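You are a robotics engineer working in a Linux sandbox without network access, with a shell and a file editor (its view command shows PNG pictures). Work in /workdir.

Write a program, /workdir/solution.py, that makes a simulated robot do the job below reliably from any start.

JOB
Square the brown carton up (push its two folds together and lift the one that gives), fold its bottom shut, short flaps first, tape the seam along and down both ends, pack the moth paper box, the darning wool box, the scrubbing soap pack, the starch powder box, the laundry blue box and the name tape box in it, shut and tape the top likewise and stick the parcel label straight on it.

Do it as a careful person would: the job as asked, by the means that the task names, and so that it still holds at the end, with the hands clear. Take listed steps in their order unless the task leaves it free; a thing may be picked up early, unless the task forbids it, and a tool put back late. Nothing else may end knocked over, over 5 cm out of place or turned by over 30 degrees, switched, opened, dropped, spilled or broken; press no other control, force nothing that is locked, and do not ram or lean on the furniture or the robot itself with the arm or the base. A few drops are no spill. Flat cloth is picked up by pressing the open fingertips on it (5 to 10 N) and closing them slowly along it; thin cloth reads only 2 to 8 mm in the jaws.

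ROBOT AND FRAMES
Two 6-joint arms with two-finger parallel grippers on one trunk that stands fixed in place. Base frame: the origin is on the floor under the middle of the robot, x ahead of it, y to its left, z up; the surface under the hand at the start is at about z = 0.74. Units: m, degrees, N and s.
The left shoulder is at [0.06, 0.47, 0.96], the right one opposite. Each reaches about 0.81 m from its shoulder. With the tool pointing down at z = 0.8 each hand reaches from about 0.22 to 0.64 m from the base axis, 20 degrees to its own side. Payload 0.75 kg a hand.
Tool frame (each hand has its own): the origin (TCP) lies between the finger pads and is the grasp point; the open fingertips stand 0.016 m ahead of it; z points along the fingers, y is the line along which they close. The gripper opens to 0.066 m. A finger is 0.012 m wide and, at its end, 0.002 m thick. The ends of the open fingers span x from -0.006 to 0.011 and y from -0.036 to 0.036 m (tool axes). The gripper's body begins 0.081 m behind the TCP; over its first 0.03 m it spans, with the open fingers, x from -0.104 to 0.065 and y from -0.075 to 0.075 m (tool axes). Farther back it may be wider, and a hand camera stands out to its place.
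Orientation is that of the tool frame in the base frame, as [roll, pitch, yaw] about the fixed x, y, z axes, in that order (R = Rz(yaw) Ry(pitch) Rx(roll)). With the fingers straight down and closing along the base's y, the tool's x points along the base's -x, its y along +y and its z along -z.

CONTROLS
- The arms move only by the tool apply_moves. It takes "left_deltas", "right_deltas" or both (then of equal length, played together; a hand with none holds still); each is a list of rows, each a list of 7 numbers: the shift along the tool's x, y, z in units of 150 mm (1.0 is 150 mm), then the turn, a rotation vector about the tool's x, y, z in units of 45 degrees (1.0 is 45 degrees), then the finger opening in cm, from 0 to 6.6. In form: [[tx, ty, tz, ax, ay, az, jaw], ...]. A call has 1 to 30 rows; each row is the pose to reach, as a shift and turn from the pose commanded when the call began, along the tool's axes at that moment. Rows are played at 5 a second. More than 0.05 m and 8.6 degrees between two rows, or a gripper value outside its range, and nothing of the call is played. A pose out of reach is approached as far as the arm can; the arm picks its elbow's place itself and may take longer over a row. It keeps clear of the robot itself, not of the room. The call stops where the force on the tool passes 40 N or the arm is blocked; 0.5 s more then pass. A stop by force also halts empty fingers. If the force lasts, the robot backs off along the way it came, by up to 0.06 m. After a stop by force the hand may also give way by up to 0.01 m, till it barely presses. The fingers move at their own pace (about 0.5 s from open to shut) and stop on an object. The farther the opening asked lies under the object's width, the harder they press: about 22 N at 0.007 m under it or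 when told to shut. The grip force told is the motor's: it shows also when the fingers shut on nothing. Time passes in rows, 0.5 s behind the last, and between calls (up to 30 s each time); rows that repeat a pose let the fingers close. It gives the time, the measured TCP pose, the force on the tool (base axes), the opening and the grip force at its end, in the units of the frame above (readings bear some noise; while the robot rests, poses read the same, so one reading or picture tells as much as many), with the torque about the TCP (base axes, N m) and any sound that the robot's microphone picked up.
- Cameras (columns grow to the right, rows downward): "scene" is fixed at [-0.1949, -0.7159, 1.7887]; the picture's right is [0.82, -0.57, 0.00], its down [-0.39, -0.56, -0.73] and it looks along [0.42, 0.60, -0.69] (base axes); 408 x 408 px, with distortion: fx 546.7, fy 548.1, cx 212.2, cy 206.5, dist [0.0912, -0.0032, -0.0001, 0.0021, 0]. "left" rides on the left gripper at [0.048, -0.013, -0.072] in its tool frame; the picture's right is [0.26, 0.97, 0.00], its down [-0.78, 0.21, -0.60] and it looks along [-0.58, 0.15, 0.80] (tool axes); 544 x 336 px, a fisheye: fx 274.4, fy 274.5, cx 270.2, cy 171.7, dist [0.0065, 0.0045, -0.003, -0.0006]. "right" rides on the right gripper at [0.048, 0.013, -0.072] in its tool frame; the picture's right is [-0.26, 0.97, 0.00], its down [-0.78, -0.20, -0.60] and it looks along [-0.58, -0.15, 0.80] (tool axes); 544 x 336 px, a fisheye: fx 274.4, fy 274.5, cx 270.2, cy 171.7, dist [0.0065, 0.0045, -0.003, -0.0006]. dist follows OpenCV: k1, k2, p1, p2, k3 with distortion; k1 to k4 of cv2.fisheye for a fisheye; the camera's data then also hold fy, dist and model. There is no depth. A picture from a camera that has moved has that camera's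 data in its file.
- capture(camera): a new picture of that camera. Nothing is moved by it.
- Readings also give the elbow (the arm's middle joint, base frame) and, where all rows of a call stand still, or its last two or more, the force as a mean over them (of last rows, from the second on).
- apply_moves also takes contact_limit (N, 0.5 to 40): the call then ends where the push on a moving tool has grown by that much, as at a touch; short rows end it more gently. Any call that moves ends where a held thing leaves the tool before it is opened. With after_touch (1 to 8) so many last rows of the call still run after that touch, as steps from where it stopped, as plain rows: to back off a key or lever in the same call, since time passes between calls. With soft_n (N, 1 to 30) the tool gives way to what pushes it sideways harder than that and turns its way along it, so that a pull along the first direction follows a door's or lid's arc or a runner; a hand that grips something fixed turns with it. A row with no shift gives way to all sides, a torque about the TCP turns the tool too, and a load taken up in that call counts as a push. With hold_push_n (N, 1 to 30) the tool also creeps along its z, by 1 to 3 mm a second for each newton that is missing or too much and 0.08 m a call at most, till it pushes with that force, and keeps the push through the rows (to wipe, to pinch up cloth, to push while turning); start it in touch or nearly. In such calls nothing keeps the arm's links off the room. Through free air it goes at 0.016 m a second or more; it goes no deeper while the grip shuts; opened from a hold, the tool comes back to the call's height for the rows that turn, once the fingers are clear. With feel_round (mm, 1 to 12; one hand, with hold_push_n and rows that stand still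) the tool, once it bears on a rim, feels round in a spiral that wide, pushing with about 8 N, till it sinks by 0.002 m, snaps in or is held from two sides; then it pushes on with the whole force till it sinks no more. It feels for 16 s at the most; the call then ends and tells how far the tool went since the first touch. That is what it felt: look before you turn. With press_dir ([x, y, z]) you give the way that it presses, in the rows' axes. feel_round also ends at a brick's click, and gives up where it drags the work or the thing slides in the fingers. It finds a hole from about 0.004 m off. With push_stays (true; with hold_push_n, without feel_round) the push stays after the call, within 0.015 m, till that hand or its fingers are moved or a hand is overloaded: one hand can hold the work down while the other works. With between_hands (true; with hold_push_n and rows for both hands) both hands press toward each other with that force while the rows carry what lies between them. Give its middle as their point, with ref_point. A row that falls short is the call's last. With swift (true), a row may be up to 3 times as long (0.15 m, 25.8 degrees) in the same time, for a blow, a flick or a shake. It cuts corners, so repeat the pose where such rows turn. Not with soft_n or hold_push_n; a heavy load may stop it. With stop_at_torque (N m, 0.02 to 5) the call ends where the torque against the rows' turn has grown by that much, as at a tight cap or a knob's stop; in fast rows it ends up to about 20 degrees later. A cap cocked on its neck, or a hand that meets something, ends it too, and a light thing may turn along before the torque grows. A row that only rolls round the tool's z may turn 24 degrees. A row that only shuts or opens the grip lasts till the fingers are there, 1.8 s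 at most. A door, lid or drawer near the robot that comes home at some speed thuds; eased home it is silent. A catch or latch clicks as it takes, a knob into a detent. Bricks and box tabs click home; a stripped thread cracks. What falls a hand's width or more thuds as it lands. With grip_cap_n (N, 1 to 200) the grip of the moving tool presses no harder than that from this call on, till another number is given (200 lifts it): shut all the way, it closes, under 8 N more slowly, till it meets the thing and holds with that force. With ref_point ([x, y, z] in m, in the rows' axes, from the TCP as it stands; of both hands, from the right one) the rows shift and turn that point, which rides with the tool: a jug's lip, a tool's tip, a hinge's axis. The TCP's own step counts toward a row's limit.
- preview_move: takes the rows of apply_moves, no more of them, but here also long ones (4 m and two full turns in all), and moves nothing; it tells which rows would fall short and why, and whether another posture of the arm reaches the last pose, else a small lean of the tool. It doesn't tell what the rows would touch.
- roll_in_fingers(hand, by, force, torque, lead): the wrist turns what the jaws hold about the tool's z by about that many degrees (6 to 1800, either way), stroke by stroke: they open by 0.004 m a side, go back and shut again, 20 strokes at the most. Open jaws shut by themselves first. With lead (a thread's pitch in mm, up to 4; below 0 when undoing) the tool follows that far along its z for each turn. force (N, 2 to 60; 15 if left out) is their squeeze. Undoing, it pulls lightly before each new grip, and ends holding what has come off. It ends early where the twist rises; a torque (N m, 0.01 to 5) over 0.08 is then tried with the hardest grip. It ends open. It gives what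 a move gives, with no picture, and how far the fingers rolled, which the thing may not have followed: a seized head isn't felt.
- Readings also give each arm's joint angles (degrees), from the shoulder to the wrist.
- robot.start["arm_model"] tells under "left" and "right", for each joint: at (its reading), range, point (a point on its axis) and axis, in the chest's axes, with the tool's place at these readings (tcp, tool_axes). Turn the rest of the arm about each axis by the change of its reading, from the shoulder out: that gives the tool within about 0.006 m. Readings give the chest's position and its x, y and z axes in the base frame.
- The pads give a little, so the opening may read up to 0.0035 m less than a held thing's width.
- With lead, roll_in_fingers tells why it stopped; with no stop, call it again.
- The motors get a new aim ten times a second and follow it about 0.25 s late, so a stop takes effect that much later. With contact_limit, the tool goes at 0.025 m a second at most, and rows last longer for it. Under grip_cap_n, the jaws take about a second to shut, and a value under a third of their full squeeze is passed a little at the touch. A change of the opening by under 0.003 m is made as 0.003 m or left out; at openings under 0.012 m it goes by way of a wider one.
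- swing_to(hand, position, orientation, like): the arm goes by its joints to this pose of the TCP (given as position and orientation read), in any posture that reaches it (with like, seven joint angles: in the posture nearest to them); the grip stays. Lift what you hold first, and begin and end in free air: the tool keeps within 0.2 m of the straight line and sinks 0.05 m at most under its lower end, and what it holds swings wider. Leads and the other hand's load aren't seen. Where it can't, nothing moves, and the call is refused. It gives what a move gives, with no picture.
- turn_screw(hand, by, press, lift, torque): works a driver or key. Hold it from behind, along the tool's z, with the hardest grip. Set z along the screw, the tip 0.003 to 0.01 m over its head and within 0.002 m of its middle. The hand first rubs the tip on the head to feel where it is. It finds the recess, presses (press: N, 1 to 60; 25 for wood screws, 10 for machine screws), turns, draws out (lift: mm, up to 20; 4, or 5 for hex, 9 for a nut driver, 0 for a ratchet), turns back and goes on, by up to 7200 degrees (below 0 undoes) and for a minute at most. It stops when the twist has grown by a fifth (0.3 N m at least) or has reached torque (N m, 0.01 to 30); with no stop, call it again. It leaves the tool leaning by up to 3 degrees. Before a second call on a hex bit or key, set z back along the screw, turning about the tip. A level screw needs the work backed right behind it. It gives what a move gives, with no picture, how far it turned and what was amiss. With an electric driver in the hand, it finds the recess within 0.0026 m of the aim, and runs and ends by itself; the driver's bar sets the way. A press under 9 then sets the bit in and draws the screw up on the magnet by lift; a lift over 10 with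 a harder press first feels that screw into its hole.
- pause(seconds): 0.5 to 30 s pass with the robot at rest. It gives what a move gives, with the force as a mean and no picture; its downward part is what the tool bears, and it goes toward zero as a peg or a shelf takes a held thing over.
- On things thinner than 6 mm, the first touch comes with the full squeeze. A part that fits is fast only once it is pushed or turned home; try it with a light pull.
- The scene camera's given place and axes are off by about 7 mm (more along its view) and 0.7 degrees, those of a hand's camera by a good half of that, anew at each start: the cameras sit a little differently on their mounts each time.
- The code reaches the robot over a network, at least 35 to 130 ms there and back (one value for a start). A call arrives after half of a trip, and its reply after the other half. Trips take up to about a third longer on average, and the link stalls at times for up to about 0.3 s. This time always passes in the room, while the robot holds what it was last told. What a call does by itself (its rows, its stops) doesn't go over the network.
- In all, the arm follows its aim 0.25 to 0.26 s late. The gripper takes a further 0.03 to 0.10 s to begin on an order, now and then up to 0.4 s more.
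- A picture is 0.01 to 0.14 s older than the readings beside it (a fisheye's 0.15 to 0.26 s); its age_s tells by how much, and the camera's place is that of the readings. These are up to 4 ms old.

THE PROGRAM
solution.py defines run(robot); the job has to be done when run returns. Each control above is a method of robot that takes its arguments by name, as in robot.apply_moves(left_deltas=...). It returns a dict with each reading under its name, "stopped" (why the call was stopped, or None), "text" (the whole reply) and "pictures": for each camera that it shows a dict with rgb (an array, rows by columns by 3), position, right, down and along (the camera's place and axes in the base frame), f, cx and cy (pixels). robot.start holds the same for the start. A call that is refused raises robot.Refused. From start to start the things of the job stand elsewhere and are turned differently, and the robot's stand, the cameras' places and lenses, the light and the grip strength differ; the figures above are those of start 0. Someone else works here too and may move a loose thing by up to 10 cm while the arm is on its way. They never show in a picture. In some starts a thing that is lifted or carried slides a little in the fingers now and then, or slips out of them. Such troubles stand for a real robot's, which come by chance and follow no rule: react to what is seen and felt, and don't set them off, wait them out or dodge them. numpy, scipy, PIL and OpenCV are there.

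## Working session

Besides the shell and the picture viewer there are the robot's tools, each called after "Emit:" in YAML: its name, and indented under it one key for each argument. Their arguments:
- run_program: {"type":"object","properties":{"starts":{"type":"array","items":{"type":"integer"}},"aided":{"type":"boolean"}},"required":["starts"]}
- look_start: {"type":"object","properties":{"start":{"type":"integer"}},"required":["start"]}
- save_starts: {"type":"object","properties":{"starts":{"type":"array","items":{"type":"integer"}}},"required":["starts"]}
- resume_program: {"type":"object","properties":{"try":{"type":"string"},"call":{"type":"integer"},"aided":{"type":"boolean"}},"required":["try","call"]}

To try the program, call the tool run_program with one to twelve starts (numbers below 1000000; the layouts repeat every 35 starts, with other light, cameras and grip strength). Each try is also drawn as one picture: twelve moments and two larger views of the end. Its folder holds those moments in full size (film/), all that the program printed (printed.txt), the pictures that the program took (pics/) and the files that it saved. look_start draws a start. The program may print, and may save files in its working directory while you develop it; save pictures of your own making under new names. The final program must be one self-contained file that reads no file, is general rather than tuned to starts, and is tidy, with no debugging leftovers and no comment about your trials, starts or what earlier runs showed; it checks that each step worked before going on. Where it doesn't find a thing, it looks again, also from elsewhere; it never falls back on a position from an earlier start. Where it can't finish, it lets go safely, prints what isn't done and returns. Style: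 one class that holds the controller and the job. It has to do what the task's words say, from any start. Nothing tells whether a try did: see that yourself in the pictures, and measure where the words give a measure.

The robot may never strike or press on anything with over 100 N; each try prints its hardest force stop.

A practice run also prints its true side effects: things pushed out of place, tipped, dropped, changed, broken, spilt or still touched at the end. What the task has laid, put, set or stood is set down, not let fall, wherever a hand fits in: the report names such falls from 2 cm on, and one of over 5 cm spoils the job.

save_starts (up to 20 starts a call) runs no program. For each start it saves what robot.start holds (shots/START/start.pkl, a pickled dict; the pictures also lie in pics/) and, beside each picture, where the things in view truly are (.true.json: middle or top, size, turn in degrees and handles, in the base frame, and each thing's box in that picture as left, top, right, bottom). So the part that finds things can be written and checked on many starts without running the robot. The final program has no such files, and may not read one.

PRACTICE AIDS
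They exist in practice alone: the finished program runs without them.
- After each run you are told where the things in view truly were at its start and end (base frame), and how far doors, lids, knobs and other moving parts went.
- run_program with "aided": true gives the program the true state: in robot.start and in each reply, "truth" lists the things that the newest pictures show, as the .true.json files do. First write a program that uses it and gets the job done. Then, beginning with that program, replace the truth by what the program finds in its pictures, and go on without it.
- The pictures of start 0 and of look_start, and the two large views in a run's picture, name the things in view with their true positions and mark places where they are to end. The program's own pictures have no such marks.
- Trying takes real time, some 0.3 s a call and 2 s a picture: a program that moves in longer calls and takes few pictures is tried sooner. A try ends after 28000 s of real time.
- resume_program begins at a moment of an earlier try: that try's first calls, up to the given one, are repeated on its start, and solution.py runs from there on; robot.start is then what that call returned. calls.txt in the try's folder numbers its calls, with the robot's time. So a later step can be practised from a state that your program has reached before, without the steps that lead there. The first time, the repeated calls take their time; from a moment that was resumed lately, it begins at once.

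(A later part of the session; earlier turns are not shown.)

Emit:
run_program:
  starts: [1002,1005,1008,1010,1013,1017,1019,1023,1027,1030]

```text
start 1002: the program ran to its end; ended at 1892 s after 862 calls; force stops 0; side effects: none; picture: runs/113_start1002/film.png
truly, at the start (base frame, m): brown carton middle [0.393, 0.111, 0.742], turned -84.0 degrees; moth paper box middle [0.629, 0.399, 0.752], turned -114.0 degrees; brown carton inside top [0.349, 0.106, 0.828], turned -84.0 degrees; darning wool box middle [0.343, 0.349, 0.755], turned 153.0 degrees; scrubbing soap pack middle [0.455, 0.317, 0.757], turned 58.0 degrees; starch powder box middle [0.459, 0.475, 0.759], turned -84.0 degrees; laundry blue box middle [0.595, 0.501, 0.755], turned -176.0 degrees; name tape box middle [0.64, 0.158, 0.753], turned -128.0 degrees; parcel label middle [0.502, -0.456, 0.815], turned -89.0 degrees; brown carton back bottom flap middle [0.318, -0.068, 0.752], turned to 0.0 degrees (shut 90.0, open 0.0); brown carton front bottom flap middle [0.3, 0.101, 0.742], turned to 0.0 degrees (shut 90.0, open 0.0); brown carton right bottom flap middle [0.325, -0.103, 0.745], turned to -0.0 degrees (shut 90.0, open 0.0); brown carton back wall middle [0.411, -0.058, 0.752], turned to 178.0 degrees (shut 90.0, open 0.0); brown carton left bottom flap middle [0.3, 0.136, 0.749], turned to 0.0 degrees (shut 90.0, open 0.0); brown carton right wall middle [0.415, -0.093, 0.745], turned to 2.0 degrees (shut 90.0, open 0.0); brown carton left wall middle [0.39, 0.146, 0.749], turned to 2.0 degrees (shut 90.0, open 0.0)
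truly, at the end (base frame, m): brown carton middle [0.47, 0.024, 0.792], turned -87.0 degrees; parcel label middle [0.345, -0.028, 0.845], turned 3.0 degrees; label feeder middle [0.528, -0.455, 0.777], turned -89.0 degrees; red tape gun middle [0.512, -0.287, 0.769], turned 1.0 degrees; brown carton left wall middle [0.376, 0.14, 0.792], turned to 89.4 degrees (shut 90.0, open 0.0)
truly, parts that move: brown carton back bottom flap turns from 90 (shut) to 0 (open) degrees: 0 at the start, -56.4 to 90.4 on the way, 90 at the end; brown carton front bottom flap turns from 90 (shut) to 0 (open) degrees: 0 at the start, -51.2 to 90.4 on the way, 90 at the end; brown carton right bottom flap turns from 90 (shut) to 0 (open) degrees: -0 at the start, -0 to 149.8 on the way, 89.7 at the end; brown carton back wall turns from 90 (shut) to 0 (open) degrees: 178 at the start, 45 to 178 on the way, 90.6 at the end; brown carton left bottom flap turns from 90 (shut) to 0 (open) degrees: 0 at the start, 0 to 150.5 on the way, 89.7 at the end; brown carton right wall turns from 90 (shut) to 0 (open) degrees: 2 at the start, 2 to 135 on the way, 89.4 at the end; brown carton left wall turns from 90 (shut) to 0 (open) degrees: 2 at the start, 2 to 135 on the way, 89.4 at the end; brown carton back top flap turns from 90 (shut) to 0 (open) degrees: 0 at the start, -53.2 to 90.4 on the way, 90.3 at the end
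Mishap: the name tape box has moved.
Mishap: the moth paper box slipped out.

start 1005: the program ran to its end; ended at 1893 s after 847 calls; force stops 0; side effects: none; picture: runs/113_start1005/film.png
truly, at the start (base frame, m): brown carton middle [0.45, 0.085, 0.742], turned -90.0 degrees; moth paper box middle [0.652, 0.215, 0.752], turned -113.0 degrees; brown carton inside top [0.405, 0.085, 0.828], turned -90.0 degrees; darning wool box middle [0.487, 0.463, 0.755], turned 80.0 degrees; scrubbing soap pack middle [0.402, 0.289, 0.757], turned 89.0 degrees; starch powder box middle [0.579, 0.473, 0.759], turned -159.0 degrees; laundry blue box middle [0.329, 0.407, 0.755], turned 120.0 degrees; name tape box middle [0.541, 0.333, 0.753], turned -4.0 degrees; parcel label middle [0.51, -0.455, 0.815], turned -90.0 degrees; brown carton back bottom flap middle [0.356, -0.085, 0.752], turned to 0.0 degrees (shut 90.0, open 0.0); brown carton back wall middle [0.45, -0.085, 0.752], turned to 178.0 degrees (shut 90.0, open 0.0); brown carton left bottom flap middle [0.36, 0.12, 0.749], turned to 0.0 degrees (shut 90.0, open 0.0); brown carton front bottom flap middle [0.356, 0.085, 0.742], turned to 0.0 degrees (shut 90.0, open 0.0); brown carton left wall middle [0.45, 0.12, 0.749], turned to 2.0 degrees (shut 90.0, open 0.0); brown carton back top flap middle [0.544, -0.085, 0.752], turned to 0.0 degrees (shut 90.0, open 0.0); brown carton left top flap middle [0.54, 0.12, 0.749], turned to 0.0 degrees (shut 90.0, open 0.0)
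truly, at the end (base frame, m): brown carton middle [0.471, 0.02, 0.792], turned -86.0 degrees; parcel label middle [0.344, -0.029, 0.845], turned 3.0 degrees; label feeder middle [0.536, -0.455, 0.777], turned -90.0 degrees; red tape gun middle [0.475, -0.293, 0.769], turned 4.0 degrees; brown carton left wall middle [0.376, 0.137, 0.792], turned to 90.2 degrees (shut 90.0, open 0.0)
truly, parts that move: brown carton back bottom flap turns from 90 (shut) to 0 (open) degrees: 0 at the start, -57.3 to 90.4 on the way, 90 at the end; brown carton back wall turns from 90 (shut) to 0 (open) degrees: 178 at the start, 45 to 178 on the way, 89.8 at the end; brown carton left bottom flap turns from 90 (shut) to 0 (open) degrees: 0 at the start, 0 to 150 on the way, 89.7 at the end; brown carton front bottom flap turns from 90 (shut) to 0 (open) degrees: 0 at the start, -33.7 to 90.4 on the way, 90 at the end; brown carton left wall turns from 90 (shut) to 0 (open) degrees: 2 at the start, 2 to 135 on the way, 90.2 at the end; brown carton back top flap turns from 90 (shut) to 0 (open) degrees: 0 at the start, -53.4 to 90.7 on the way, 90.3 at the end; brown carton left top flap turns from 90 (shut) to 0 (open) degrees: 0 at the start, 0 to 108.2 on the way, 90 at the end; brown carton front top flap turns from 90 (shut) to 0 (open) degrees: 0 at the start, -46.4 to 90.3 on the way, 90.2 at the end

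start 1008: the program ran to its end; ended at 2296 s after 1014 calls; force stops 1, the hardest at 45 N; side effects: none; picture: runs/113_start1008/film.png
truly, at the start (base frame, m): brown carton middle [0.401, 0.133, 0.742], turned -67.0 degrees; moth paper box middle [0.641, 0.381, 0.752], turned 172.0 degrees; brown carton inside top [0.36, 0.116, 0.828], turned -67.0 degrees; darning wool box middle [0.501, 0.48, 0.755], turned -170.0 degrees; scrubbing soap pack middle [0.336, 0.318, 0.757], turned 5.0 degrees; starch powder box middle [0.62, 0.5, 0.759], turned 177.0 degrees; laundry blue box middle [0.35, 0.448, 0.755], turned 161.0 degrees; name tape box middle [0.576, 0.249, 0.753], turned -172.0 degrees; parcel label middle [0.555, -0.495, 0.815], turned -84.0 degrees; brown carton back bottom flap middle [0.382, -0.06, 0.752], turned to 0.0 degrees (shut 90.0, open 0.0); brown carton front bottom flap middle [0.315, 0.096, 0.742], turned to 0.0 degrees (shut 90.0, open 0.0); brown carton left bottom flap middle [0.305, 0.13, 0.749], turned to 0.0 degrees (shut 90.0, open 0.0); brown carton left top flap middle [0.47, 0.201, 0.749], turned to 0.0 degrees (shut 90.0, open 0.0); brown carton back wall middle [0.468, -0.023, 0.752], turned to 178.0 degrees (shut 90.0, open 0.0); brown carton left wall middle [0.388, 0.165, 0.749], turned to 2.0 degrees (shut 90.0, open 0.0); brown carton front top flap middle [0.488, 0.17, 0.742], turned to 0.0 degrees (shut 90.0, open 0.0)
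truly, at the end (base frame, m): brown carton middle [0.452, 0.028, 0.792], turned -89.0 degrees; parcel label middle [0.323, -0.016, 0.845], turned 0.0 degrees; label feeder middle [0.581, -0.492, 0.777], turned -84.0 degrees; red tape gun middle [0.521, -0.266, 0.769], turned 2.0 degrees; brown carton left wall middle [0.364, 0.146, 0.792], turned to 87.8 degrees (shut 90.0, open 0.0)
truly, parts that move: brown carton back bottom flap turns from 90 (shut) to 0 (open) degrees: 0 at the start, -54.3 to 90.3 on the way, 90 at the end; brown carton front bottom flap turns from 90 (shut) to 0 (open) degrees: 0 at the start, -50.6 to 90.4 on the way, 90 at the end; brown carton left bottom flap turns from 90 (shut) to 0 (open) degrees: 0 at the start, 0 to 150 on the way, 89.7 at the end; brown carton left top flap turns from 90 (shut) to 0 (open) degrees: 0 at the start, -0.1 to 108.1 on the way, 89.8 at the end; brown carton back wall turns from 90 (shut) to 0 (open) degrees: 178 at the start, 45 to 178 on the way, 92.2 at the end; brown carton left wall turns from 90 (shut) to 0 (open) degrees: 2 at the start, 2 to 135 on the way, 87.8 at the end; brown carton front top flap turns from 90 (shut) to 0 (open) degrees: 0 at the start, -50 to 90.3 on the way, 90.1 at the end; brown carton back top flap turns from 90 (shut) to 0 (open) degrees: 0 at the start, -52.2 to 90.3 on the way, 90 at the end
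Mishap: the scrubbing soap pack slipped out.
Mishap: the scrubbing soap pack slipped out.
Mishap: the tape gun slipped out.
Mishap: the tape gun slipped out.

start 1010: the program ran to its end; ended at 1875 s after 844 calls; force stops 0; side effects: none; picture: runs/113_start1010/film.png
truly, at the start (base frame, m): brown carton middle [0.45, 0.085, 0.742], turned -90.0 degrees; moth paper box middle [0.479, 0.434, 0.752], turned -88.0 degrees; brown carton inside top [0.405, 0.085, 0.828], turned -90.0 degrees; darning wool box middle [0.564, 0.481, 0.755], turned 121.0 degrees; scrubbing soap pack middle [0.345, 0.258, 0.757], turned -123.0 degrees; starch powder box middle [0.64, 0.137, 0.759], turned 51.0 degrees; laundry blue box middle [0.599, 0.273, 0.755], turned -141.0 degrees; name tape box middle [0.675, 0.383, 0.753], turned 162.0 degrees; parcel label middle [0.51, -0.455, 0.815], turned -90.0 degrees; brown carton back bottom flap middle [0.356, -0.085, 0.752], turned to 0.0 degrees (shut 90.0, open 0.0); brown carton front bottom flap middle [0.356, 0.085, 0.742], turned to 0.0 degrees (shut 90.0, open 0.0); brown carton left bottom flap middle [0.36, 0.12, 0.749], turned to 0.0 degrees (shut 90.0, open 0.0); brown carton back wall middle [0.45, -0.085, 0.752], turned to 178.0 degrees (shut 90.0, open 0.0); brown carton left wall middle [0.45, 0.12, 0.749], turned to 2.0 degrees (shut 90.0, open 0.0); brown carton back top flap middle [0.544, -0.085, 0.752], turned to 0.0 degrees (shut 90.0, open 0.0); brown carton front top flap middle [0.544, 0.085, 0.742], turned to 0.0 degrees (shut 90.0, open 0.0)
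truly, at the end (base frame, m): brown carton middle [0.469, 0.025, 0.792], turned -88.0 degrees; parcel label middle [0.341, -0.022, 0.845], turned 2.0 degrees; label feeder middle [0.536, -0.455, 0.777], turned -90.0 degrees; red tape gun middle [0.477, -0.293, 0.769], turned 4.0 degrees; brown carton left wall middle [0.377, 0.142, 0.792], turned to 88.8 degrees (shut 90.0, open 0.0)
truly, parts that move: brown carton back bottom flap turns from 90 (shut) to 0 (open) degrees: 0 at the start, -50.4 to 90.4 on the way, 90 at the end; brown carton front bottom flap turns from 90 (shut) to 0 (open) degrees: 0 at the start, -51.1 to 90.4 on the way, 90 at the end; brown carton left bottom flap turns from 90 (shut) to 0 (open) degrees: 0 at the start, 0 to 148.5 on the way, 89.7 at the end; brown carton back wall turns from 90 (shut) to 0 (open) degrees: 178 at the start, 45 to 178 on the way, 91.2 at the end; brown carton left wall turns from 90 (shut) to 0 (open) degrees: 2 at the start, 2 to 135 on the way, 88.8 at the end; brown carton back top flap turns from 90 (shut) to 0 (open) degrees: 0 at the start, -52.9 to 90.3 on the way, 90.2 at the end; brown carton front top flap turns from 90 (shut) to 0 (open) degrees: 0 at the start, -49.4 to 90.3 on the way, 90.2 at the end; brown carton left top flap turns from 90 (shut) to 0 (open) degrees: 0 at the start, 0 to 108 on the way, 90 at the end

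start 1013: the program ran to its end; ended at 1836 s after 832 calls; force stops 0; side effects: none; picture: runs/113_start1013/film.png
truly, at the start (base frame, m): moth paper box middle [0.606, 0.364, 0.752], turned 20.0 degrees; brown carton inside top [0.412, 0.145, 0.828], turned -94.0 degrees; darning wool box middle [0.667, 0.207, 0.755], turned 100.0 degrees; scrubbing soap pack middle [0.348, 0.525, 0.757], turned -179.0 degrees; starch powder box middle [0.478, 0.379, 0.759], turned 161.0 degrees; laundry blue box middle [0.484, 0.471, 0.755], turned 91.0 degrees; name tape box middle [0.574, 0.485, 0.753], turned -43.0 degrees; parcel label middle [0.534, -0.45, 0.815], turned -89.0 degrees; brown carton back bottom flap middle [0.351, -0.021, 0.752], turned to 0.0 degrees (shut 90.0, open 0.0); brown carton right bottom flap middle [0.353, -0.056, 0.745], turned to -0.0 degrees (shut 90.0, open 0.0); brown carton back wall middle [0.445, -0.028, 0.752], turned to 178.0 degrees (shut 90.0, open 0.0); brown carton right wall middle [0.442, -0.063, 0.745], turned to 2.0 degrees (shut 90.0, open 0.0); brown carton front bottom flap middle [0.363, 0.148, 0.742], turned to 0.0 degrees (shut 90.0, open 0.0); brown carton left bottom flap middle [0.37, 0.183, 0.749], turned to 0.0 degrees (shut 90.0, open 0.0); brown carton left wall middle [0.459, 0.177, 0.749], turned to 2.0 degrees (shut 90.0, open 0.0); brown carton back top flap middle [0.538, -0.034, 0.752], turned to 0.0 degrees (shut 90.0, open 0.0)
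truly, at the end (base frame, m): brown carton middle [0.464, 0.025, 0.792], turned -89.0 degrees; parcel label middle [0.338, -0.022, 0.845], turned 0.0 degrees; label feeder middle [0.563, -0.45, 0.777], turned -89.0 degrees; brown carton left wall middle [0.376, 0.143, 0.792], turned to 87.8 degrees (shut 90.0, open 0.0)
truly, parts that move: brown carton back bottom flap turns from 90 (shut) to 0 (open) degrees: 0 at the start, -57.8 to 90.3 on the way, 90 at the end; brown carton right bottom flap turns from 90 (shut) to 0 (open) degrees: -0 at the start, -0 to 150.2 on the way, 89.7 at the end; brown carton back wall turns from 90 (shut) to 0 (open) degrees: 178 at the start, 45 to 178 on the way, 92.2 at the end; brown carton right wall turns from 90 (shut) to 0 (open) degrees: 2 at the start, 2 to 135 on the way, 87.8 at the end; brown carton front bottom flap turns from 90 (shut) to 0 (open) degrees: 0 at the start, -55.6 to 90.4 on the way, 90 at the end; brown carton left bottom flap turns from 90 (shut) to 0 (open) degrees: 0 at the start, 0 to 150.7 on the way, 89.7 at the end; brown carton left wall turns from 90 (shut) to 0 (open) degrees: 2 at the start, 2 to 135 on the way, 87.8 at the end; brown carton back top flap turns from 90 (shut) to 0 (open) degrees: 0 at the start, -54.7 to 90.3 on the way, 90.2 at the end

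start 1017: the program ran to its end; ended at 2060 s after 932 calls; force stops 0; side effects: none; picture: runs/113_start1017/film.png
truly, at the start (base frame, m): brown carton middle [0.408, 0.157, 0.742], turned -92.0 degrees; moth paper box middle [0.739, 0.522, 0.752], turned -4.0 degrees; brown carton inside top [0.363, 0.159, 0.828], turned -92.0 degrees; darning wool box middle [0.42, 0.599, 0.755], turned -150.0 degrees; scrubbing soap pack middle [0.442, 0.442, 0.757], turned -57.0 degrees; starch powder box middle [0.582, 0.351, 0.759], turned 9.0 degrees; laundry blue box middle [0.317, 0.37, 0.755], turned 131.0 degrees; name tape box middle [0.683, 0.333, 0.753], turned 87.0 degrees; parcel label middle [0.58, -0.385, 0.815], turned -115.0 degrees; brown carton back bottom flap middle [0.309, -0.01, 0.752], turned to 0.0 degrees (shut 90.0, open 0.0); brown carton back wall middle [0.403, -0.013, 0.752], turned to 178.0 degrees (shut 90.0, open 0.0); brown carton front bottom flap middle [0.314, 0.16, 0.742], turned to 0.0 degrees (shut 90.0, open 0.0); brown carton left bottom flap middle [0.319, 0.195, 0.749], turned to 0.0 degrees (shut 90.0, open 0.0); brown carton left wall middle [0.409, 0.192, 0.749], turned to 2.0 degrees (shut 90.0, open 0.0); brown carton back top flap middle [0.496, -0.016, 0.752], turned to 0.0 degrees (shut 90.0, open 0.0); brown carton left top flap middle [0.499, 0.189, 0.749], turned to 0.0 degrees (shut 90.0, open 0.0)
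truly, at the end (base frame, m): brown carton middle [0.464, 0.102, 0.792], turned -86.0 degrees; parcel label middle [0.338, 0.05, 0.845], turned 4.0 degrees; brown carton left wall middle [0.369, 0.217, 0.792], turned to 89.7 degrees (shut 90.0, open 0.0); brown carton left top flap middle [0.372, 0.174, 0.839], turned to 90.0 degrees (shut 90.0, open 0.0); label feeder middle [0.603, -0.395, 0.777], turned -115.0 degrees; brown carton back top flap middle [0.334, 0.092, 0.843], turned to 90.2 degrees (shut 90.0, open 0.0)
truly, parts that move: brown carton back bottom flap turns from 90 (shut) to 0 (open) degrees: 0 at the start, -63.2 to 90.5 on the way, 90 at the end; brown carton back wall turns from 90 (shut) to 0 (open) degrees: 178 at the start, 45 to 178 on the way, 90.3 at the end; brown carton front bottom flap turns from 90 (shut) to 0 (open) degrees: 0 at the start, -48 to 90.5 on the way, 90 at the end; brown carton left bottom flap turns from 90 (shut) to 0 (open) degrees: 0 at the start, 0 to 149.4 on the way, 89.7 at the end; brown carton left wall turns from 90 (shut) to 0 (open) degrees: 2 at the start, 2 to 135 on the way, 89.7 at the end; brown carton back top flap turns from 90 (shut) to 0 (open) degrees: 0 at the start, -52.1 to 90.4 on the way, 90.2 at the end; brown carton left top flap turns from 90 (shut) to 0 (open) degrees: 0 at the start, 0 to 108.1 on the way, 90 at the end; brown carton front top flap turns from 90 (shut) to 0 (open) degrees: 0 at the start, -50.9 to 90.3 on the way, 90.2 at the end
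Mishap: the moth paper box has moved.
Mishap: the starch powder box has moved.
Mishap: the laundry blue box was not gripped.

start 1019: the program ran to its end; ended at 2027 s after 875 calls; force stops 0; side effects: none; picture: runs/113_start1019/film.png
truly, at the start (base frame, m): brown carton middle [0.313, 0.02, 0.742], turned -87.0 degrees; moth paper box middle [0.681, 0.243, 0.752], turned 93.0 degrees; brown carton inside top [0.268, 0.017, 0.828], turned -87.0 degrees; darning wool box middle [0.559, 0.321, 0.755], turned 101.0 degrees; scrubbing soap pack middle [0.396, 0.356, 0.757], turned 106.0 degrees; starch powder box middle [0.392, 0.465, 0.759], turned 2.0 degrees; laundry blue box middle [0.299, 0.343, 0.755], turned 176.0 degrees; name tape box middle [0.464, 0.207, 0.753], turned 122.0 degrees; parcel label middle [0.57, -0.506, 0.815], turned -91.0 degrees; brown carton left wall middle [0.311, 0.055, 0.749], turned to 2.0 degrees (shut 90.0, open 0.0); brown carton left bottom flap middle [0.221, 0.05, 0.749], turned to 0.0 degrees (shut 90.0, open 0.0); brown carton front bottom flap middle [0.219, 0.014, 0.742], turned to 0.0 degrees (shut 90.0, open 0.0); brown carton back wall middle [0.323, -0.15, 0.752], turned to 178.0 degrees (shut 90.0, open 0.0); brown carton left top flap middle [0.4, 0.06, 0.749], turned to 0.0 degrees (shut 90.0, open 0.0); brown carton front top flap middle [0.406, 0.026, 0.742], turned to 0.0 degrees (shut 90.0, open 0.0); brown carton back bottom flap middle [0.229, -0.155, 0.752], turned to 0.0 degrees (shut 90.0, open 0.0)
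truly, at the end (base frame, m): brown carton middle [0.462, 0.021, 0.792], turned -87.0 degrees; parcel label middle [0.337, -0.031, 0.845], turned 2.0 degrees; red tape gun middle [0.442, -0.324, 0.769], turned 9.0 degrees; label feeder middle [0.596, -0.506, 0.777], turned -91.0 degrees; brown carton left wall middle [0.369, 0.136, 0.792], turned to 88.9 degrees (shut 90.0, open 0.0)
truly, parts that move: brown carton left wall turns from 90 (shut) to 0 (open) degrees: 2 at the start, 2 to 135 on the way, 88.9 at the end; brown carton left bottom flap turns from 90 (shut) to 0 (open) degrees: 0 at the start, 0 to 150.1 on the way, 89.7 at the end; brown carton front bottom flap turns from 90 (shut) to 0 (open) degrees: 0 at the start, -45.9 to 90.4 on the way, 90 at the end; brown carton back wall turns from 90 (shut) to 0 (open) degrees: 178 at the start, 45 to 178 on the way, 91.1 at the end; brown carton left top flap turns from 90 (shut) to 0 (open) degrees: 0 at the start, 0 to 108.2 on the way, 90 at the end; brown carton front top flap turns from 90 (shut) to 0 (open) degrees: 0 at the start, -50 to 90.3 on the way, 90.2 at the end; brown carton back bottom flap turns from 90 (shut) to 0 (open) degrees: 0 at the start, -55.6 to 90.3 on the way, 90 at the end; brown carton back top flap turns from 90 (shut) to 0 (open) degrees: 0 at the start, -55.8 to 90.4 on the way, 90.3 at the end

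start 1023: the program ran to its end; ended at 2151 s after 944 calls; force stops 0; side effects: none; picture: runs/113_start1023/film.png
truly, at the start (base frame, m): brown carton middle [0.417, 0.153, 0.742], turned -87.0 degrees; moth paper box middle [0.674, 0.172, 0.752], turned 64.0 degrees; brown carton inside top [0.373, 0.15, 0.828], turned -87.0 degrees; darning wool box middle [0.614, 0.53, 0.755], turned 134.0 degrees; scrubbing soap pack middle [0.372, 0.439, 0.757], turned -16.0 degrees; starch powder box middle [0.643, 0.394, 0.759], turned -54.0 degrees; laundry blue box middle [0.483, 0.371, 0.755], turned -58.0 degrees; name tape box middle [0.469, 0.56, 0.753], turned 2.0 degrees; parcel label middle [0.42, -0.435, 0.815], turned -116.0 degrees; brown carton back bottom flap middle [0.331, -0.022, 0.752], turned to 0.0 degrees (shut 90.0, open 0.0); brown carton front bottom flap middle [0.324, 0.148, 0.742], turned to 0.0 degrees (shut 90.0, open 0.0); brown carton back wall middle [0.425, -0.017, 0.752], turned to 178.0 degrees (shut 90.0, open 0.0); brown carton left bottom flap middle [0.326, 0.183, 0.749], turned to 0.0 degrees (shut 90.0, open 0.0); brown carton left wall middle [0.416, 0.188, 0.749], turned to 2.0 degrees (shut 90.0, open 0.0); brown carton back top flap middle [0.519, -0.013, 0.752], turned to 0.0 degrees (shut 90.0, open 0.0); brown carton front top flap middle [0.511, 0.157, 0.742], turned to 0.0 degrees (shut 90.0, open 0.0)
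truly, at the end (base frame, m): brown carton middle [0.467, 0.023, 0.792], turned -90.0 degrees; parcel label middle [0.342, -0.025, 0.845], turned -1.0 degrees; label feeder middle [0.443, -0.447, 0.777], turned -116.0 degrees; red tape gun middle [0.454, -0.246, 0.769], turned 5.0 degrees; brown carton left wall middle [0.379, 0.141, 0.792], turned to 87.8 degrees (shut 90.0, open 0.0)
truly, parts that move: brown carton back bottom flap turns from 90 (shut) to 0 (open) degrees: 0 at the start, -53 to 90.3 on the way, 90 at the end; brown carton front bottom flap turns from 90 (shut) to 0 (open) degrees: 0 at the start, -52.8 to 90.3 on the way, 90 at the end; brown carton back wall turns from 90 (shut) to 0 (open) degrees: 178 at the start, 45 to 178 on the way, 92.2 at the end; brown carton left bottom flap turns from 90 (shut) to 0 (open) degrees: 0 at the start, 0 to 150.5 on the way, 89.7 at the end; brown carton left wall turns from 90 (shut) to 0 (open) degrees: 2 at the start, 2 to 135 on the way, 87.8 at the end; brown carton back top flap turns from 90 (shut) to 0 (open) degrees: 0 at the start, -51.7 to 90.3 on the way, 90.2 at the end; brown carton front top flap turns from 90 (shut) to 0 (open) degrees: 0 at the start, -50.7 to 90.3 on the way, 90.1 at the end; brown carton left top flap turns from 90 (shut) to 0 (open) degrees: 0 at the start, 0 to 108.2 on the way, 89.9 at the end
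Mishap: the laundry blue box slipped out.

start 1027: the program ran to its end; ended at 2095 s after 920 calls; force stops 0; side effects: none; picture: runs/113_start1027/film.png
truly, at the start (base frame, m): brown carton middle [0.468, 0.14, 0.742], turned -99.0 degrees; moth paper box middle [0.488, 0.375, 0.752], turned -89.0 degrees; brown carton inside top [0.424, 0.147, 0.828], turned -99.0 degrees; darning wool box middle [0.412, 0.568, 0.755], turned -108.0 degrees; scrubbing soap pack middle [0.359, 0.373, 0.757], turned -70.0 degrees; starch powder box middle [0.636, 0.612, 0.759], turned 9.0 degrees; laundry blue box middle [0.617, 0.389, 0.755], turned -149.0 degrees; name tape box middle [0.506, 0.638, 0.753], turned 69.0 degrees; parcel label middle [0.625, -0.364, 0.815], turned -93.0 degrees; brown carton back bottom flap middle [0.349, -0.013, 0.752], turned to 0.0 degrees (shut 90.0, open 0.0); brown carton right bottom flap middle [0.348, -0.049, 0.745], turned to -0.0 degrees (shut 90.0, open 0.0); brown carton back wall middle [0.442, -0.028, 0.752], turned to 178.0 degrees (shut 90.0, open 0.0); brown carton front bottom flap middle [0.376, 0.155, 0.742], turned to 0.0 degrees (shut 90.0, open 0.0); brown carton right wall middle [0.437, -0.063, 0.745], turned to 2.0 degrees (shut 90.0, open 0.0); brown carton left bottom flap middle [0.385, 0.189, 0.749], turned to 0.0 degrees (shut 90.0, open 0.0); brown carton left wall middle [0.474, 0.175, 0.749], turned to 2.0 degrees (shut 90.0, open 0.0)
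truly, at the end (base frame, m): brown carton middle [0.465, 0.101, 0.792], turned -86.0 degrees; parcel label middle [0.344, 0.048, 0.845], turned 4.0 degrees; brown carton left top flap middle [0.372, 0.174, 0.839], turned to 89.8 degrees (shut 90.0, open 0.0); brown carton left wall middle [0.369, 0.217, 0.792], turned to 90.3 degrees (shut 90.0, open 0.0); brown carton back top flap middle [0.334, 0.093, 0.843], turned to 90.1 degrees (shut 90.0, open 0.0)
truly, parts that move: brown carton back bottom flap turns from 90 (shut) to 0 (open) degrees: 0 at the start, -63.2 to 90.3 on the way, 90 at the end; brown carton right bottom flap turns from 90 (shut) to 0 (open) degrees: -0 at the start, -0 to 147.3 on the way, 89.7 at the end; brown carton back wall turns from 90 (shut) to 0 (open) degrees: 178 at the start, 45 to 178 on the way, 89.7 at the end; brown carton front bottom flap turns from 90 (shut) to 0 (open) degrees: 0 at the start, -51.5 to 90.3 on the way, 90 at the end; brown carton right wall turns from 90 (shut) to 0 (open) degrees: 2 at the start, 2 to 135 on the way, 90.3 at the end; brown carton left bottom flap turns from 90 (shut) to 0 (open) degrees: 0 at the start, 0 to 148.3 on the way, 89.7 at the end; brown carton left wall turns from 90 (shut) to 0 (open) degrees: 2 at the start, 2 to 135 on the way, 90.3 at the end; brown carton back top flap turns from 90 (shut) to 0 (open) degrees: 0 at the start, -55.3 to 90.8 on the way, 90.1 at the end
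Mishap: the tape gun slipped out.
Mishap: the tape gun slipped out.
Mishap: the tape gun slipped out.

start 1030: the program ran to its end; ended at 2054 s after 898 calls; force stops 1, the hardest at 40 N; side effects: none; picture: runs/113_start1030/film.png
truly, at the start (base frame, m): brown carton middle [0.467, 0.098, 0.742], turned -93.0 degrees; moth paper box middle [0.75, 0.423, 0.752], turned -108.0 degrees; brown carton inside top [0.422, 0.101, 0.828], turned -93.0 degrees; darning wool box middle [0.519, 0.305, 0.755], turned 98.0 degrees; scrubbing soap pack middle [0.333, 0.32, 0.757], turned 4.0 degrees; starch powder box middle [0.635, 0.315, 0.759], turned 8.0 degrees; laundry blue box middle [0.46, 0.465, 0.755], turned 65.0 degrees; name tape box middle [0.666, 0.217, 0.753], turned 131.0 degrees; parcel label middle [0.588, -0.459, 0.815], turned -122.0 degrees; brown carton back bottom flap middle [0.363, -0.066, 0.752], turned to 0.0 degrees (shut 90.0, open 0.0); brown carton back wall middle [0.456, -0.072, 0.752], turned to 178.0 degrees (shut 90.0, open 0.0); brown carton front bottom flap middle [0.373, 0.104, 0.742], turned to 0.0 degrees (shut 90.0, open 0.0); brown carton left bottom flap middle [0.379, 0.138, 0.749], turned to 0.0 degrees (shut 90.0, open 0.0); brown carton back top flap middle [0.55, -0.077, 0.752], turned to 0.0 degrees (shut 90.0, open 0.0); brown carton left wall middle [0.469, 0.133, 0.749], turned to 2.0 degrees (shut 90.0, open 0.0); red tape gun middle [0.455, -0.27, 0.769], turned -7.0 degrees
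truly, at the end (base frame, m): brown carton middle [0.479, 0.027, 0.792], turned -86.0 degrees; parcel label middle [0.353, -0.027, 0.845], turned 4.0 degrees; red tape gun middle [0.456, -0.267, 0.769], turned -7.0 degrees; label feeder middle [0.61, -0.473, 0.777], turned -122.0 degrees; brown carton left wall middle [0.383, 0.142, 0.792], turned to 89.6 degrees (shut 90.0, open 0.0)
truly, parts that move: brown carton back bottom flap turns from 90 (shut) to 0 (open) degrees: 0 at the start, -52.1 to 90.4 on the way, 90 at the end; brown carton back wall turns from 90 (shut) to 0 (open) degrees: 178 at the start, 45 to 178 on the way, 90.4 at the end; brown carton front bottom flap turns from 90 (shut) to 0 (open) degrees: 0 at the start, -54 to 90.4 on the way, 90 at the end; brown carton left bottom flap turns from 90 (shut) to 0 (open) degrees: 0 at the start, 0 to 148.3 on the way, 89.7 at the end; brown carton back top flap turns from 90 (shut) to 0 (open) degrees: 0 at the start, -55.5 to 90.3 on the way, 90.1 at the end; brown carton left wall turns from 90 (shut) to 0 (open) degrees: 2 at the start, 2 to 135 on the way, 89.6 at the end; brown carton front top flap turns from 90 (shut) to 0 (open) degrees: 0 at the start, -46.7 to 90.3 on the way, 90.1 at the end; brown carton left top flap turns from 90 (shut) to 0 (open) degrees: 0 at the start, 0 to 108.1 on the way, 89.8 at the end
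Mishap: a hand ran into something.
Mishap: the name tape box has moved.
```

```bash
cd /workdir; cp solution.py tmp/solution_113.py; ls runs/113_start1002 runs/113_start1002/film; ls runs/113_start1002/pics | wc -l; ls runs/113_start1002/pics | tail -8; head -5 runs/113_start1002/calls.txt; tail -3 runs/113_start1002/calls.txt
```

```text
runs/113_start1002:
calls.txt
film
film.png
pics
printed.txt
solution.py

runs/113_start1002/film:
00_0s.png
01_40s.png
02_111s.png
03_182s.png
04_295s.png
05_411s.png
06_668s.png
07_927s.png
08_1146s.png
09_1359s.png
10_1671s.png
11_1892s.png
326
897_left.json
897_left.png
899_right.json
899_right.png
903_right.json
903_right.png
922_right.json
922_right.png
1 2.1 s apply_moves
2 2.1 s capture
3 4.3 s apply_moves
4 4.3 s capture
5 7.4 s apply_moves
860 1889.1 s apply_moves
861 1889.1 s capture
862 1891.9 s apply_moves
```

```bash
cd /workdir; ls runs | grep ^113; ls runs/113_start1002; ls runs/113_start1002/film; cat dev/mont.py; cmp solution.py tmp/solution_113.py && echo same; wc solution.py
```

```text
113_start1002
113_start1005
113_start1008
113_start1010
113_start1013
113_start1017
113_start1019
113_start1023
113_start1027
113_start1030
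calls.txt
film
film.png
pics
printed.txt
solution.py
00_0s.png
01_40s.png
02_111s.png
03_182s.png
04_295s.png
05_411s.png
06_668s.png
07_927s.png
08_1146s.png
09_1359s.png
10_1671s.png
11_1892s.png
#!/usr/bin/env python3
"""mont.py out cols scale files..."""
import sys, cv2, numpy as np, os
def mont(out, cols, scale, files):
    ims=[]
    for f in files:
        im=cv2.imread(f)
        im=cv2.resize(im,None,fx=scale,fy=scale,interpolation=cv2.INTER_CUBIC if scale>1 else cv2.INTER_AREA)
        cv2.putText(im,os.path.basename(f)[:-4],(3,14),cv2.FONT_HERSHEY_SIMPLEX,0.5,(0,0,255),2)
        ims.append(im)
    h=max(i.shape[0] for i in ims); w=max(i.shape[1] for i in ims)
    rows=(len(ims)+cols-1)//cols
    M=np.zeros((rows*h,cols*w,3),np.uint8)
    for k,i in enumerate(ims):
        r,c=divmod(k,cols); M[r*h:r*h+i.shape[0],c*w:c*w+i.shape[1]]=i
    cv2.imwrite(out,M)
if __name__=='__main__':
    mont(sys.argv[1],int(sys.argv[2]),float(sys.argv[3]),sys.argv[4:])
same
  2132  13258 108806 solution.py
```

```bash
cd /workdir; cat runs/113_start1005/printed.txt | head -50; wc -l runs/113_start1005/calls.txt; head -30 runs/113_start1005/calls.txt; ls runs/113_start1005/pics | grep png | tr '\n' ' '
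```

```text
847 runs/113_start1005/calls.txt
1 1.8 s apply_moves
2 1.9 s capture
3 4.1 s apply_moves
4 4.1 s capture
5 7.3 s apply_moves
6 12.6 s apply_moves
7 12.6 s capture
8 19.2 s apply_moves
9 21.4 s apply_moves
10 21.4 s capture
11 25.4 s apply_moves
12 25.4 s capture
13 28.4 s apply_moves
14 28.5 s capture
15 31.9 s apply_moves
16 31.9 s capture
17 38.5 s apply_moves
18 41.9 s apply_moves
19 41.9 s capture
20 46.3 s apply_moves
21 46.4 s capture
22 51.2 s apply_moves
23 57.2 s apply_moves
24 57.3 s capture
25 60.3 s apply_moves
26 60.3 s capture
27 67.0 s apply_moves
28 69.0 s apply_moves
29 69.0 s capture
30 71.8 s apply_moves
000_left.png 000_right.png 000_scene.png 002_left.png 004_right.png 009_left.png 013_left.png 016_left.png 018_left.png 021_left.png 025_left.png 028_left.png 032_right.png 034_right.png 038_right.png 040_right.png 043_right.png 045_right.png 049_right.png 052_right.png 054_right.png 057_left.png 059_left.png 062_right.png 065_right.png 069_right.png 090_right.png 094_left.png 112_left.png 131_left.png 133_right.png 159_left.png 161_right.png 181_left.png 183_right.png 185_left.png 187_right.png 206_left.png 209_right.png 211_left.png 214_right.png 226_left.png 228_right.png 242_left.png 244_right.png 256_left.png 258_right.png 270_left.png 272_right.png 274_right.png 276_left.png 278_right.png 282_right.png 294_left.png 318_right.png 320_left.png 322_right.png 324_right.png 326_left.png 328_left.png 339_right.png 341_left.png 343_right.png 357_left.png 360_right.png 362_right.png 364_right.png 368_right.png 380_left.png 404_right.png 406_left.png 408_right.png 410_right.png 412_left.png 415_left.png 416_left.png 426_left.png 428_left.png 445_left.png 447_right.png 463_left.png 467_right.png 482_left.png 484_right.png 486_left.png 488_right.png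 500_left.png 502_right.png 505_left.png 522_left.png 524_right.png 528_left.png 546_left.png 548_right.png 551_left.png 570_left.png 572_right.png 575_left.png 593_left.png 595_right.png 598_left.png 611_left.png 614_right.png 617_left.png 634_left.png 636_right.png 638_left.png 640_right.png 652_left.png 654_right.png 671_left.png 674_right.png 689_left.png 691_right.png 693_right.png 696_left.png 698_right.png 701_right.png 712_left.png 734_right.png 736_left.png 738_right.png 740_left.png 742_right.png 744_right.png 746_left.png 748_left.png 758_right.png 760_left.png 762_right.png 776_left.png 779_right.png 781_right.png 783_right.png 786_right.png 796_left.png 818_right.png 820_left.png 822_right.png 824_right.png 826_left.png 828_left.png 830_right.png 832_left.png 835_right.png 850_left.png 881_left.png 883_right.png 885_left.png 887_right.png 890_right.png 908_right.png 
```

View /workdir/runs/113_start1005/film.png

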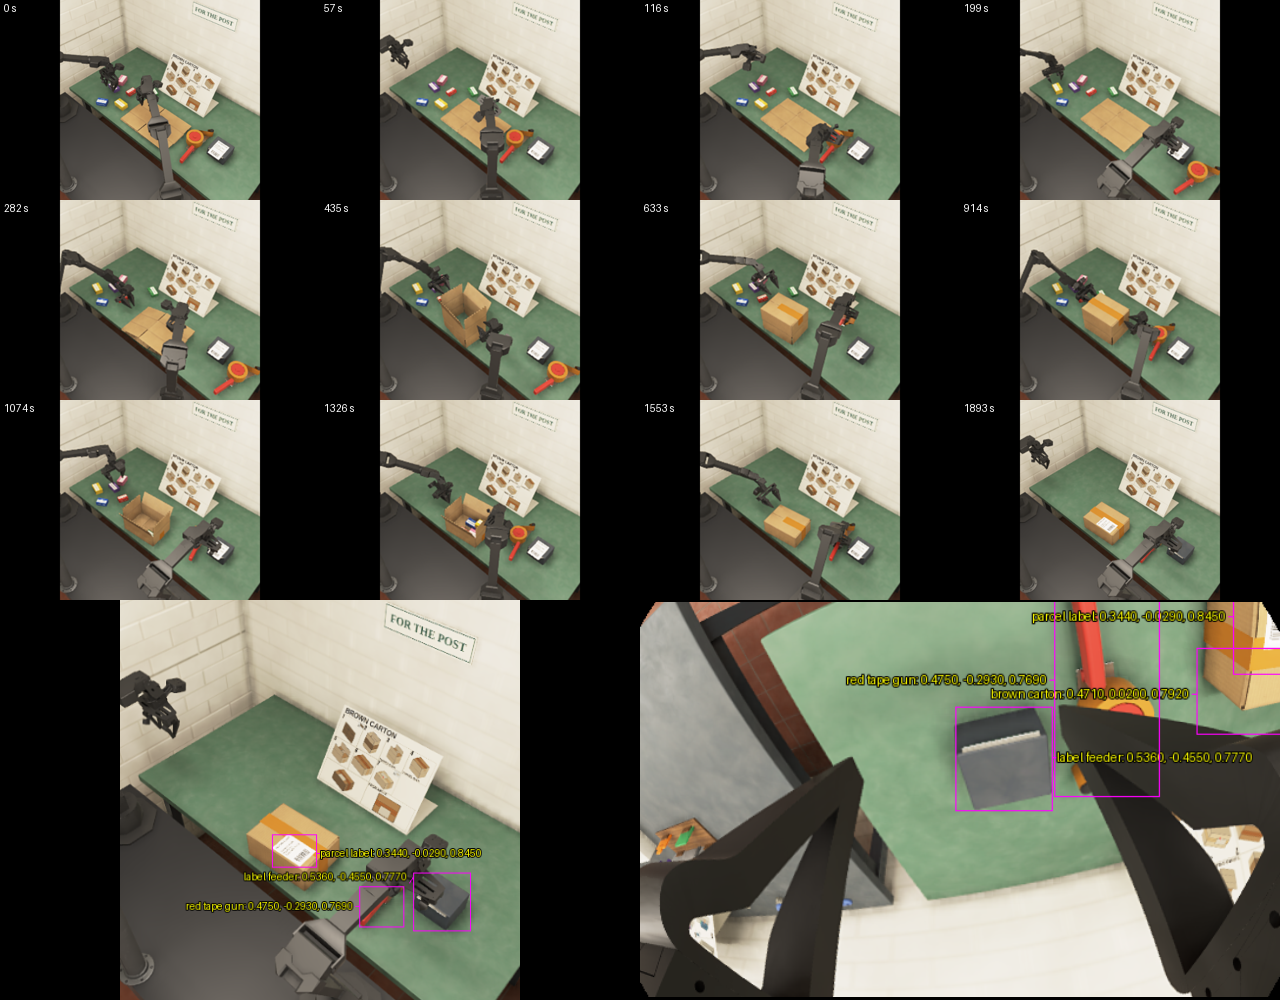

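```bash
cd /workdir; cat src/90_run.py; cat src/64_seal.py
```

```text
def run(robot):
    Packer(robot).run()

    # ------------------------------------------------------------ flaps and tape

    def rim(self):
        """The height above the table of the long flaps' creases at the end that is up."""
        return HEIGHT + (FLAP if self.carton.attitude == INVERTED else CARD / 2)

    def upper_flaps(self):
        return self.carton.flaps[int(self.carton.attitude == UPRIGHT)]

    def flap(self, hand, long):
        """Which of the flaps that are up a hand works on."""
        left = hand == "left"
        return 2 * (left != (self.carton.attitude == UPRIGHT)) if long else 1 + 2 * left

    def bend(self, long, ways, goals, seconds):
        """Bend a flap with each hand that has a goal, hold it so that the crease sets, and let it spring back."""
        flaps = self.upper_flaps()
        ways = {hand: self.at_carton(ways(flaps[self.flap(hand, long)], goal), hand) for hand, goal in goals.items()}
        self.travel(**{hand: there for hand, (there, _) in ways.items()})
        stopped = self.move(**{hand: there[1] for hand, (there, _) in ways.items()})
        self.settle(*ways)
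        if stopped or self.move(**{hand: there[2:] for hand, (there, _) in ways.items()}, step=0.012):
            raise Failed("a flap does not give")
        self.call("pause", seconds=seconds)
        self.move(**{hand: back for hand, (_, back) in ways.items()}, step=0.015)
        for hand, goal in goals.items():
            flaps[self.flap(hand, long)] = 0.635 * (goal - 6) if goal > 0 else 0.47 * goal
        self.expect()

    def flare(self):
        """Bend the long flaps outward, so that the hand fits in between them."""
        def at(angle, force=0.0, gap=0.0):
            return long_flap_aim(self.rim(), angle, -1, force, gap)

        def ways(start, goal):
            return ([raised(at(start, gap=0.015), 0.06), at(start, gap=0.015),
                     *(at(angle, 6 * (angle != start)) for angle in np.linspace(start, goal, 7))],
                    [*map(at, np.linspace(goal + 10, -10, 6)), raised(at(-10), 0.06)])

        self.bend(True, ways, dict.fromkeys(HANDS, -56), 1)

    def fold_short_flaps(self):
        """In the packed carton the flaps go only as far down as the items let them."""
        def at(angle, radius=0.06, force=0.0):
            return short_flap_aim(self.rim() - CARD, angle, radius, force)

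        def ways(start, goal):
            return ([raised(at(start - 25, 0.07), 0.06), at(start - 25, 0.07),
                     *(at(angle, force=4.5 * (angle > start)) for angle in np.linspace(start, goal, 11))],
                    [*map(at, np.linspace(goal - 15, 0.5 * goal, 5)), at(20, 0.13)])

        self.bend(False, ways, dict(zip(HANDS, (148, 104 if self.carton.attitude == UPRIGHT else 148))), 22)

    def fold_long_flaps(self, hands=HANDS):
        def at(angle, force=0.0, gap=0.0):
            return long_flap_aim(self.rim(), angle, 1, force, gap, -52 - self.carton.pose[2])

        def ways(start, goal):
            return ([raised(at(start, gap=0.018), 0.06), at(start, gap=0.018),
                     *(at(angle, 6 * (angle > start)) for angle in np.linspace(start, goal, 11))],
                    [*map(at, range(80, 29, -10)), raised(at(30), 0.06)])

        self.bend(True, ways, dict.fromkeys(hands, 90), 12)
        self.upper_flaps()[SHORT_FLAPS] = 88

    def fold_over(self, hand, long):
        """One hand holds its short or its long flap down, and with it the carton, while the other one folds a long flap."""
        start = self.upper_flaps()[self.flap(hand, long)]
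        path = [holding_aim(self.rim(), long, *stage) for stage in ((start - 25, 0), (start, 0), (80, 8), (92, 16))]
        path = self.at_carton([raised(path[0], 0.06), *path], hand)
        self.travel(**{hand: path})
        self.go(hand, path[1])
        self.settle(hand)
        self.go(hand, path[2:], step=0.008)
        self.fold_long_flaps([OTHER[hand]])
        self.go(hand, [path[-1]._replace(push=ZERO), *path[2::-1]], step=0.012)

    def pin(self):
        """Press both long flaps shut with the left hand's open fingers, near the left end."""
        def at(up, force=0.0):
            return aim(vec(-0.07, 0, self.rim() + CARD / 2 + up), leaning(45), TIP, 6.6, -force * UP)

        self.travel(left=self.at_carton([at(0.085), at(0)]))
        self.settle("left")
        self.go("left", self.at_carton([at(0), at(0, 22)]), step=0.008)
        self.upper_flaps()[LONG_FLAPS] = 90
        self.expect()

    def tape_end(self, aside=0.0, nearer=0.0):
        """Roll tape up the right end and along the seam to past its middle, and cut it by lifting the gun.

        The roller is aimed beside the seam, since the load pushes it over; `aside` and `nearer` (the end) vary the aim."""
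        seat, across, edge = GUN_SEAT, 0, LONG / 2 + CARD + 0.0115

        def at(x, z, slope=105, force=0):
            return self.at_carton(roller_aim(vec(x, across + aside - 0.011, self.rim() + CARD / 2 + z), slope, seat, -force * UP))

        self.gun_place = self.plan_gun_place()
        self.take_gun()
        self.travel(right=[at(0.17, 0.06), at(0.15, -0.037), at(0.09, -0.037), at(0.107, 0.03, 95), at(-0.022, 0.01, 98)])
        seat = self.see_seat()
        if seat[1] > 0.04 or not -9 < seat[0] < 18:
            raise Failed("the tape gun is askew in the fingers")
        self.pin()
        for across, depth in ((0, 0.042), (0, 0.05), (-0.01, 0.045), (0.01, 0.045), (0, 0.058)):
            self.go("right", at(edge + 0.02, -0.037))
            self.settle("right")
            self.heard = []
            self.go("right", [at(edge - depth, -0.037), at(edge - depth, -0.002)], step=0.005)  # the gun gives in the fingers
            if "rip" in " ".join(self.heard):
                break
            self.go("right", at(edge + 0.02, -0.002))
        else:
            raise Failed("the tape does not take")
        for x in max(0.098, edge + 0.011 - depth) + nearer - vec(0, 0.008, 0.016):
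            self.go("right", [at(edge - depth, 0.035, 103), at(x + 0.002, 0.032, 95), at(x + 0.002, 0.02, 95),
                              at(x, 0.012, 95, 7), at(0.075, 0.012, 95, 7)], step=0.005)
            if np.linalg.norm((self.pose("right")[0] - self.arm["right"].p)[:2]) < 0.016:
                break
            self.go("right", at(edge - depth, 0.018, 98), step=0.008)
        else:
            self.go("right", at(edge + 0.02, 0.03))
            raise Failed("the roller caught on the edge")
        self.go("right", [at(0.045, 0.012, 95, 7), at(-0.022, 0.012, 98, 7)], step=0.006)
        self.go("right", at(-0.02, 0.13, 110), step=0.012)
        self.go("right", at(0.2, 0.15, 110))
        self.shift("left", 0.1 * UP, push=ZERO)
        self.put_gun()

    def taped(self, hand):
        """Whether tape shows down the end of the carton on this hand's side and along that half of the seam."""
        top, pose = self.rim() + CARD / 2, self.carton.pose + (0, 0, 180 * (hand == "left"))
        wall = [(LONG / 2 + CARD, 0, top - down) for down in np.linspace(0.01, 0.035, 6)]
        seam = [(x, 0, top) for x in np.linspace(-0.005, 0.11, 16)]
        covered = [np.zeros((2, len(line)), bool) for line in (wall, seam)]
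        for turned in (10, 35) if self.upper_flaps()[LONG_FLAPS].min() > 75 else ():
            view = self.look(hand, set_down([vec(0.08, 0, top)], *pose)[0], 0.3, (45, 55), (SIDE[hand] * turned,))
            for line, found in zip((wall, seam), covered):
                saturation, seen = shows(view, "saturation", set_down([np.add(line, y * Y) for y in (-0.009, 0.009, -0.055, 0.055)], *pose))
                if seen[2:].any():
                    found |= seen[:2] & (saturation[:2] > np.median(saturation[2:][seen[2:]]) + 0.1)
            if min(found.mean() for found in covered) > 0.85:
                return True
        return False

    def tape(self):
        """Tape the seam with two strips that overlap in its middle, each from one end of the carton."""
        aims, tried = itertools.cycle(((0, 0), (0, 0.006), (0.007, 0), (-0.006, -0.005))), False
        way = next(aims)
        for _ in range(12):
            self.stow_gun()
            self.fold_flaps()
            if not self.taped("right"):
                way = next(aims) if tried else way
                tried = self.attempt(self.tape_end, *way) or tried
            elif not self.taped("left"):
                tried = False
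                self.spin()
            else:
                self.upper_flaps()[:] = 90
                return
        raise Failed("the tape is not all there")

    def spread_flaps(self):
        """Leave the carton at the work place with its long flaps leaning outward; gives the last views."""
        for _ in range(4):
            views = self.centre_carton()
            if self.upper_flaps()[LONG_FLAPS].max() < -12:
                return views
            self.flare()
        raise Failed("the long flaps do not stay apart")

    def fold_flaps(self):
        """Fold the flaps that are up, the short ones first."""
        for _ in range(7):
            self.centre_carton()
            short, long = self.upper_flaps()[SHORT_FLAPS], self.upper_flaps()[LONG_FLAPS]
            if short.min() < 40:
                self.flare() if long.max() > -12 else self.fold_short_flaps()
            elif long.min() > 35:
                return
            elif long.max() > 35:
                self.fold_over(max(HANDS, key=lambda hand: self.upper_flaps()[self.flap(hand, True)]), True)
            elif short.min() < 75:
                self.fold_over(min(HANDS, key=lambda hand: self.upper_flaps()[self.flap(hand, False)]), False)
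            else:
                self.fold_long_flaps()
        raise Failed("the flaps do not stay folded")
```

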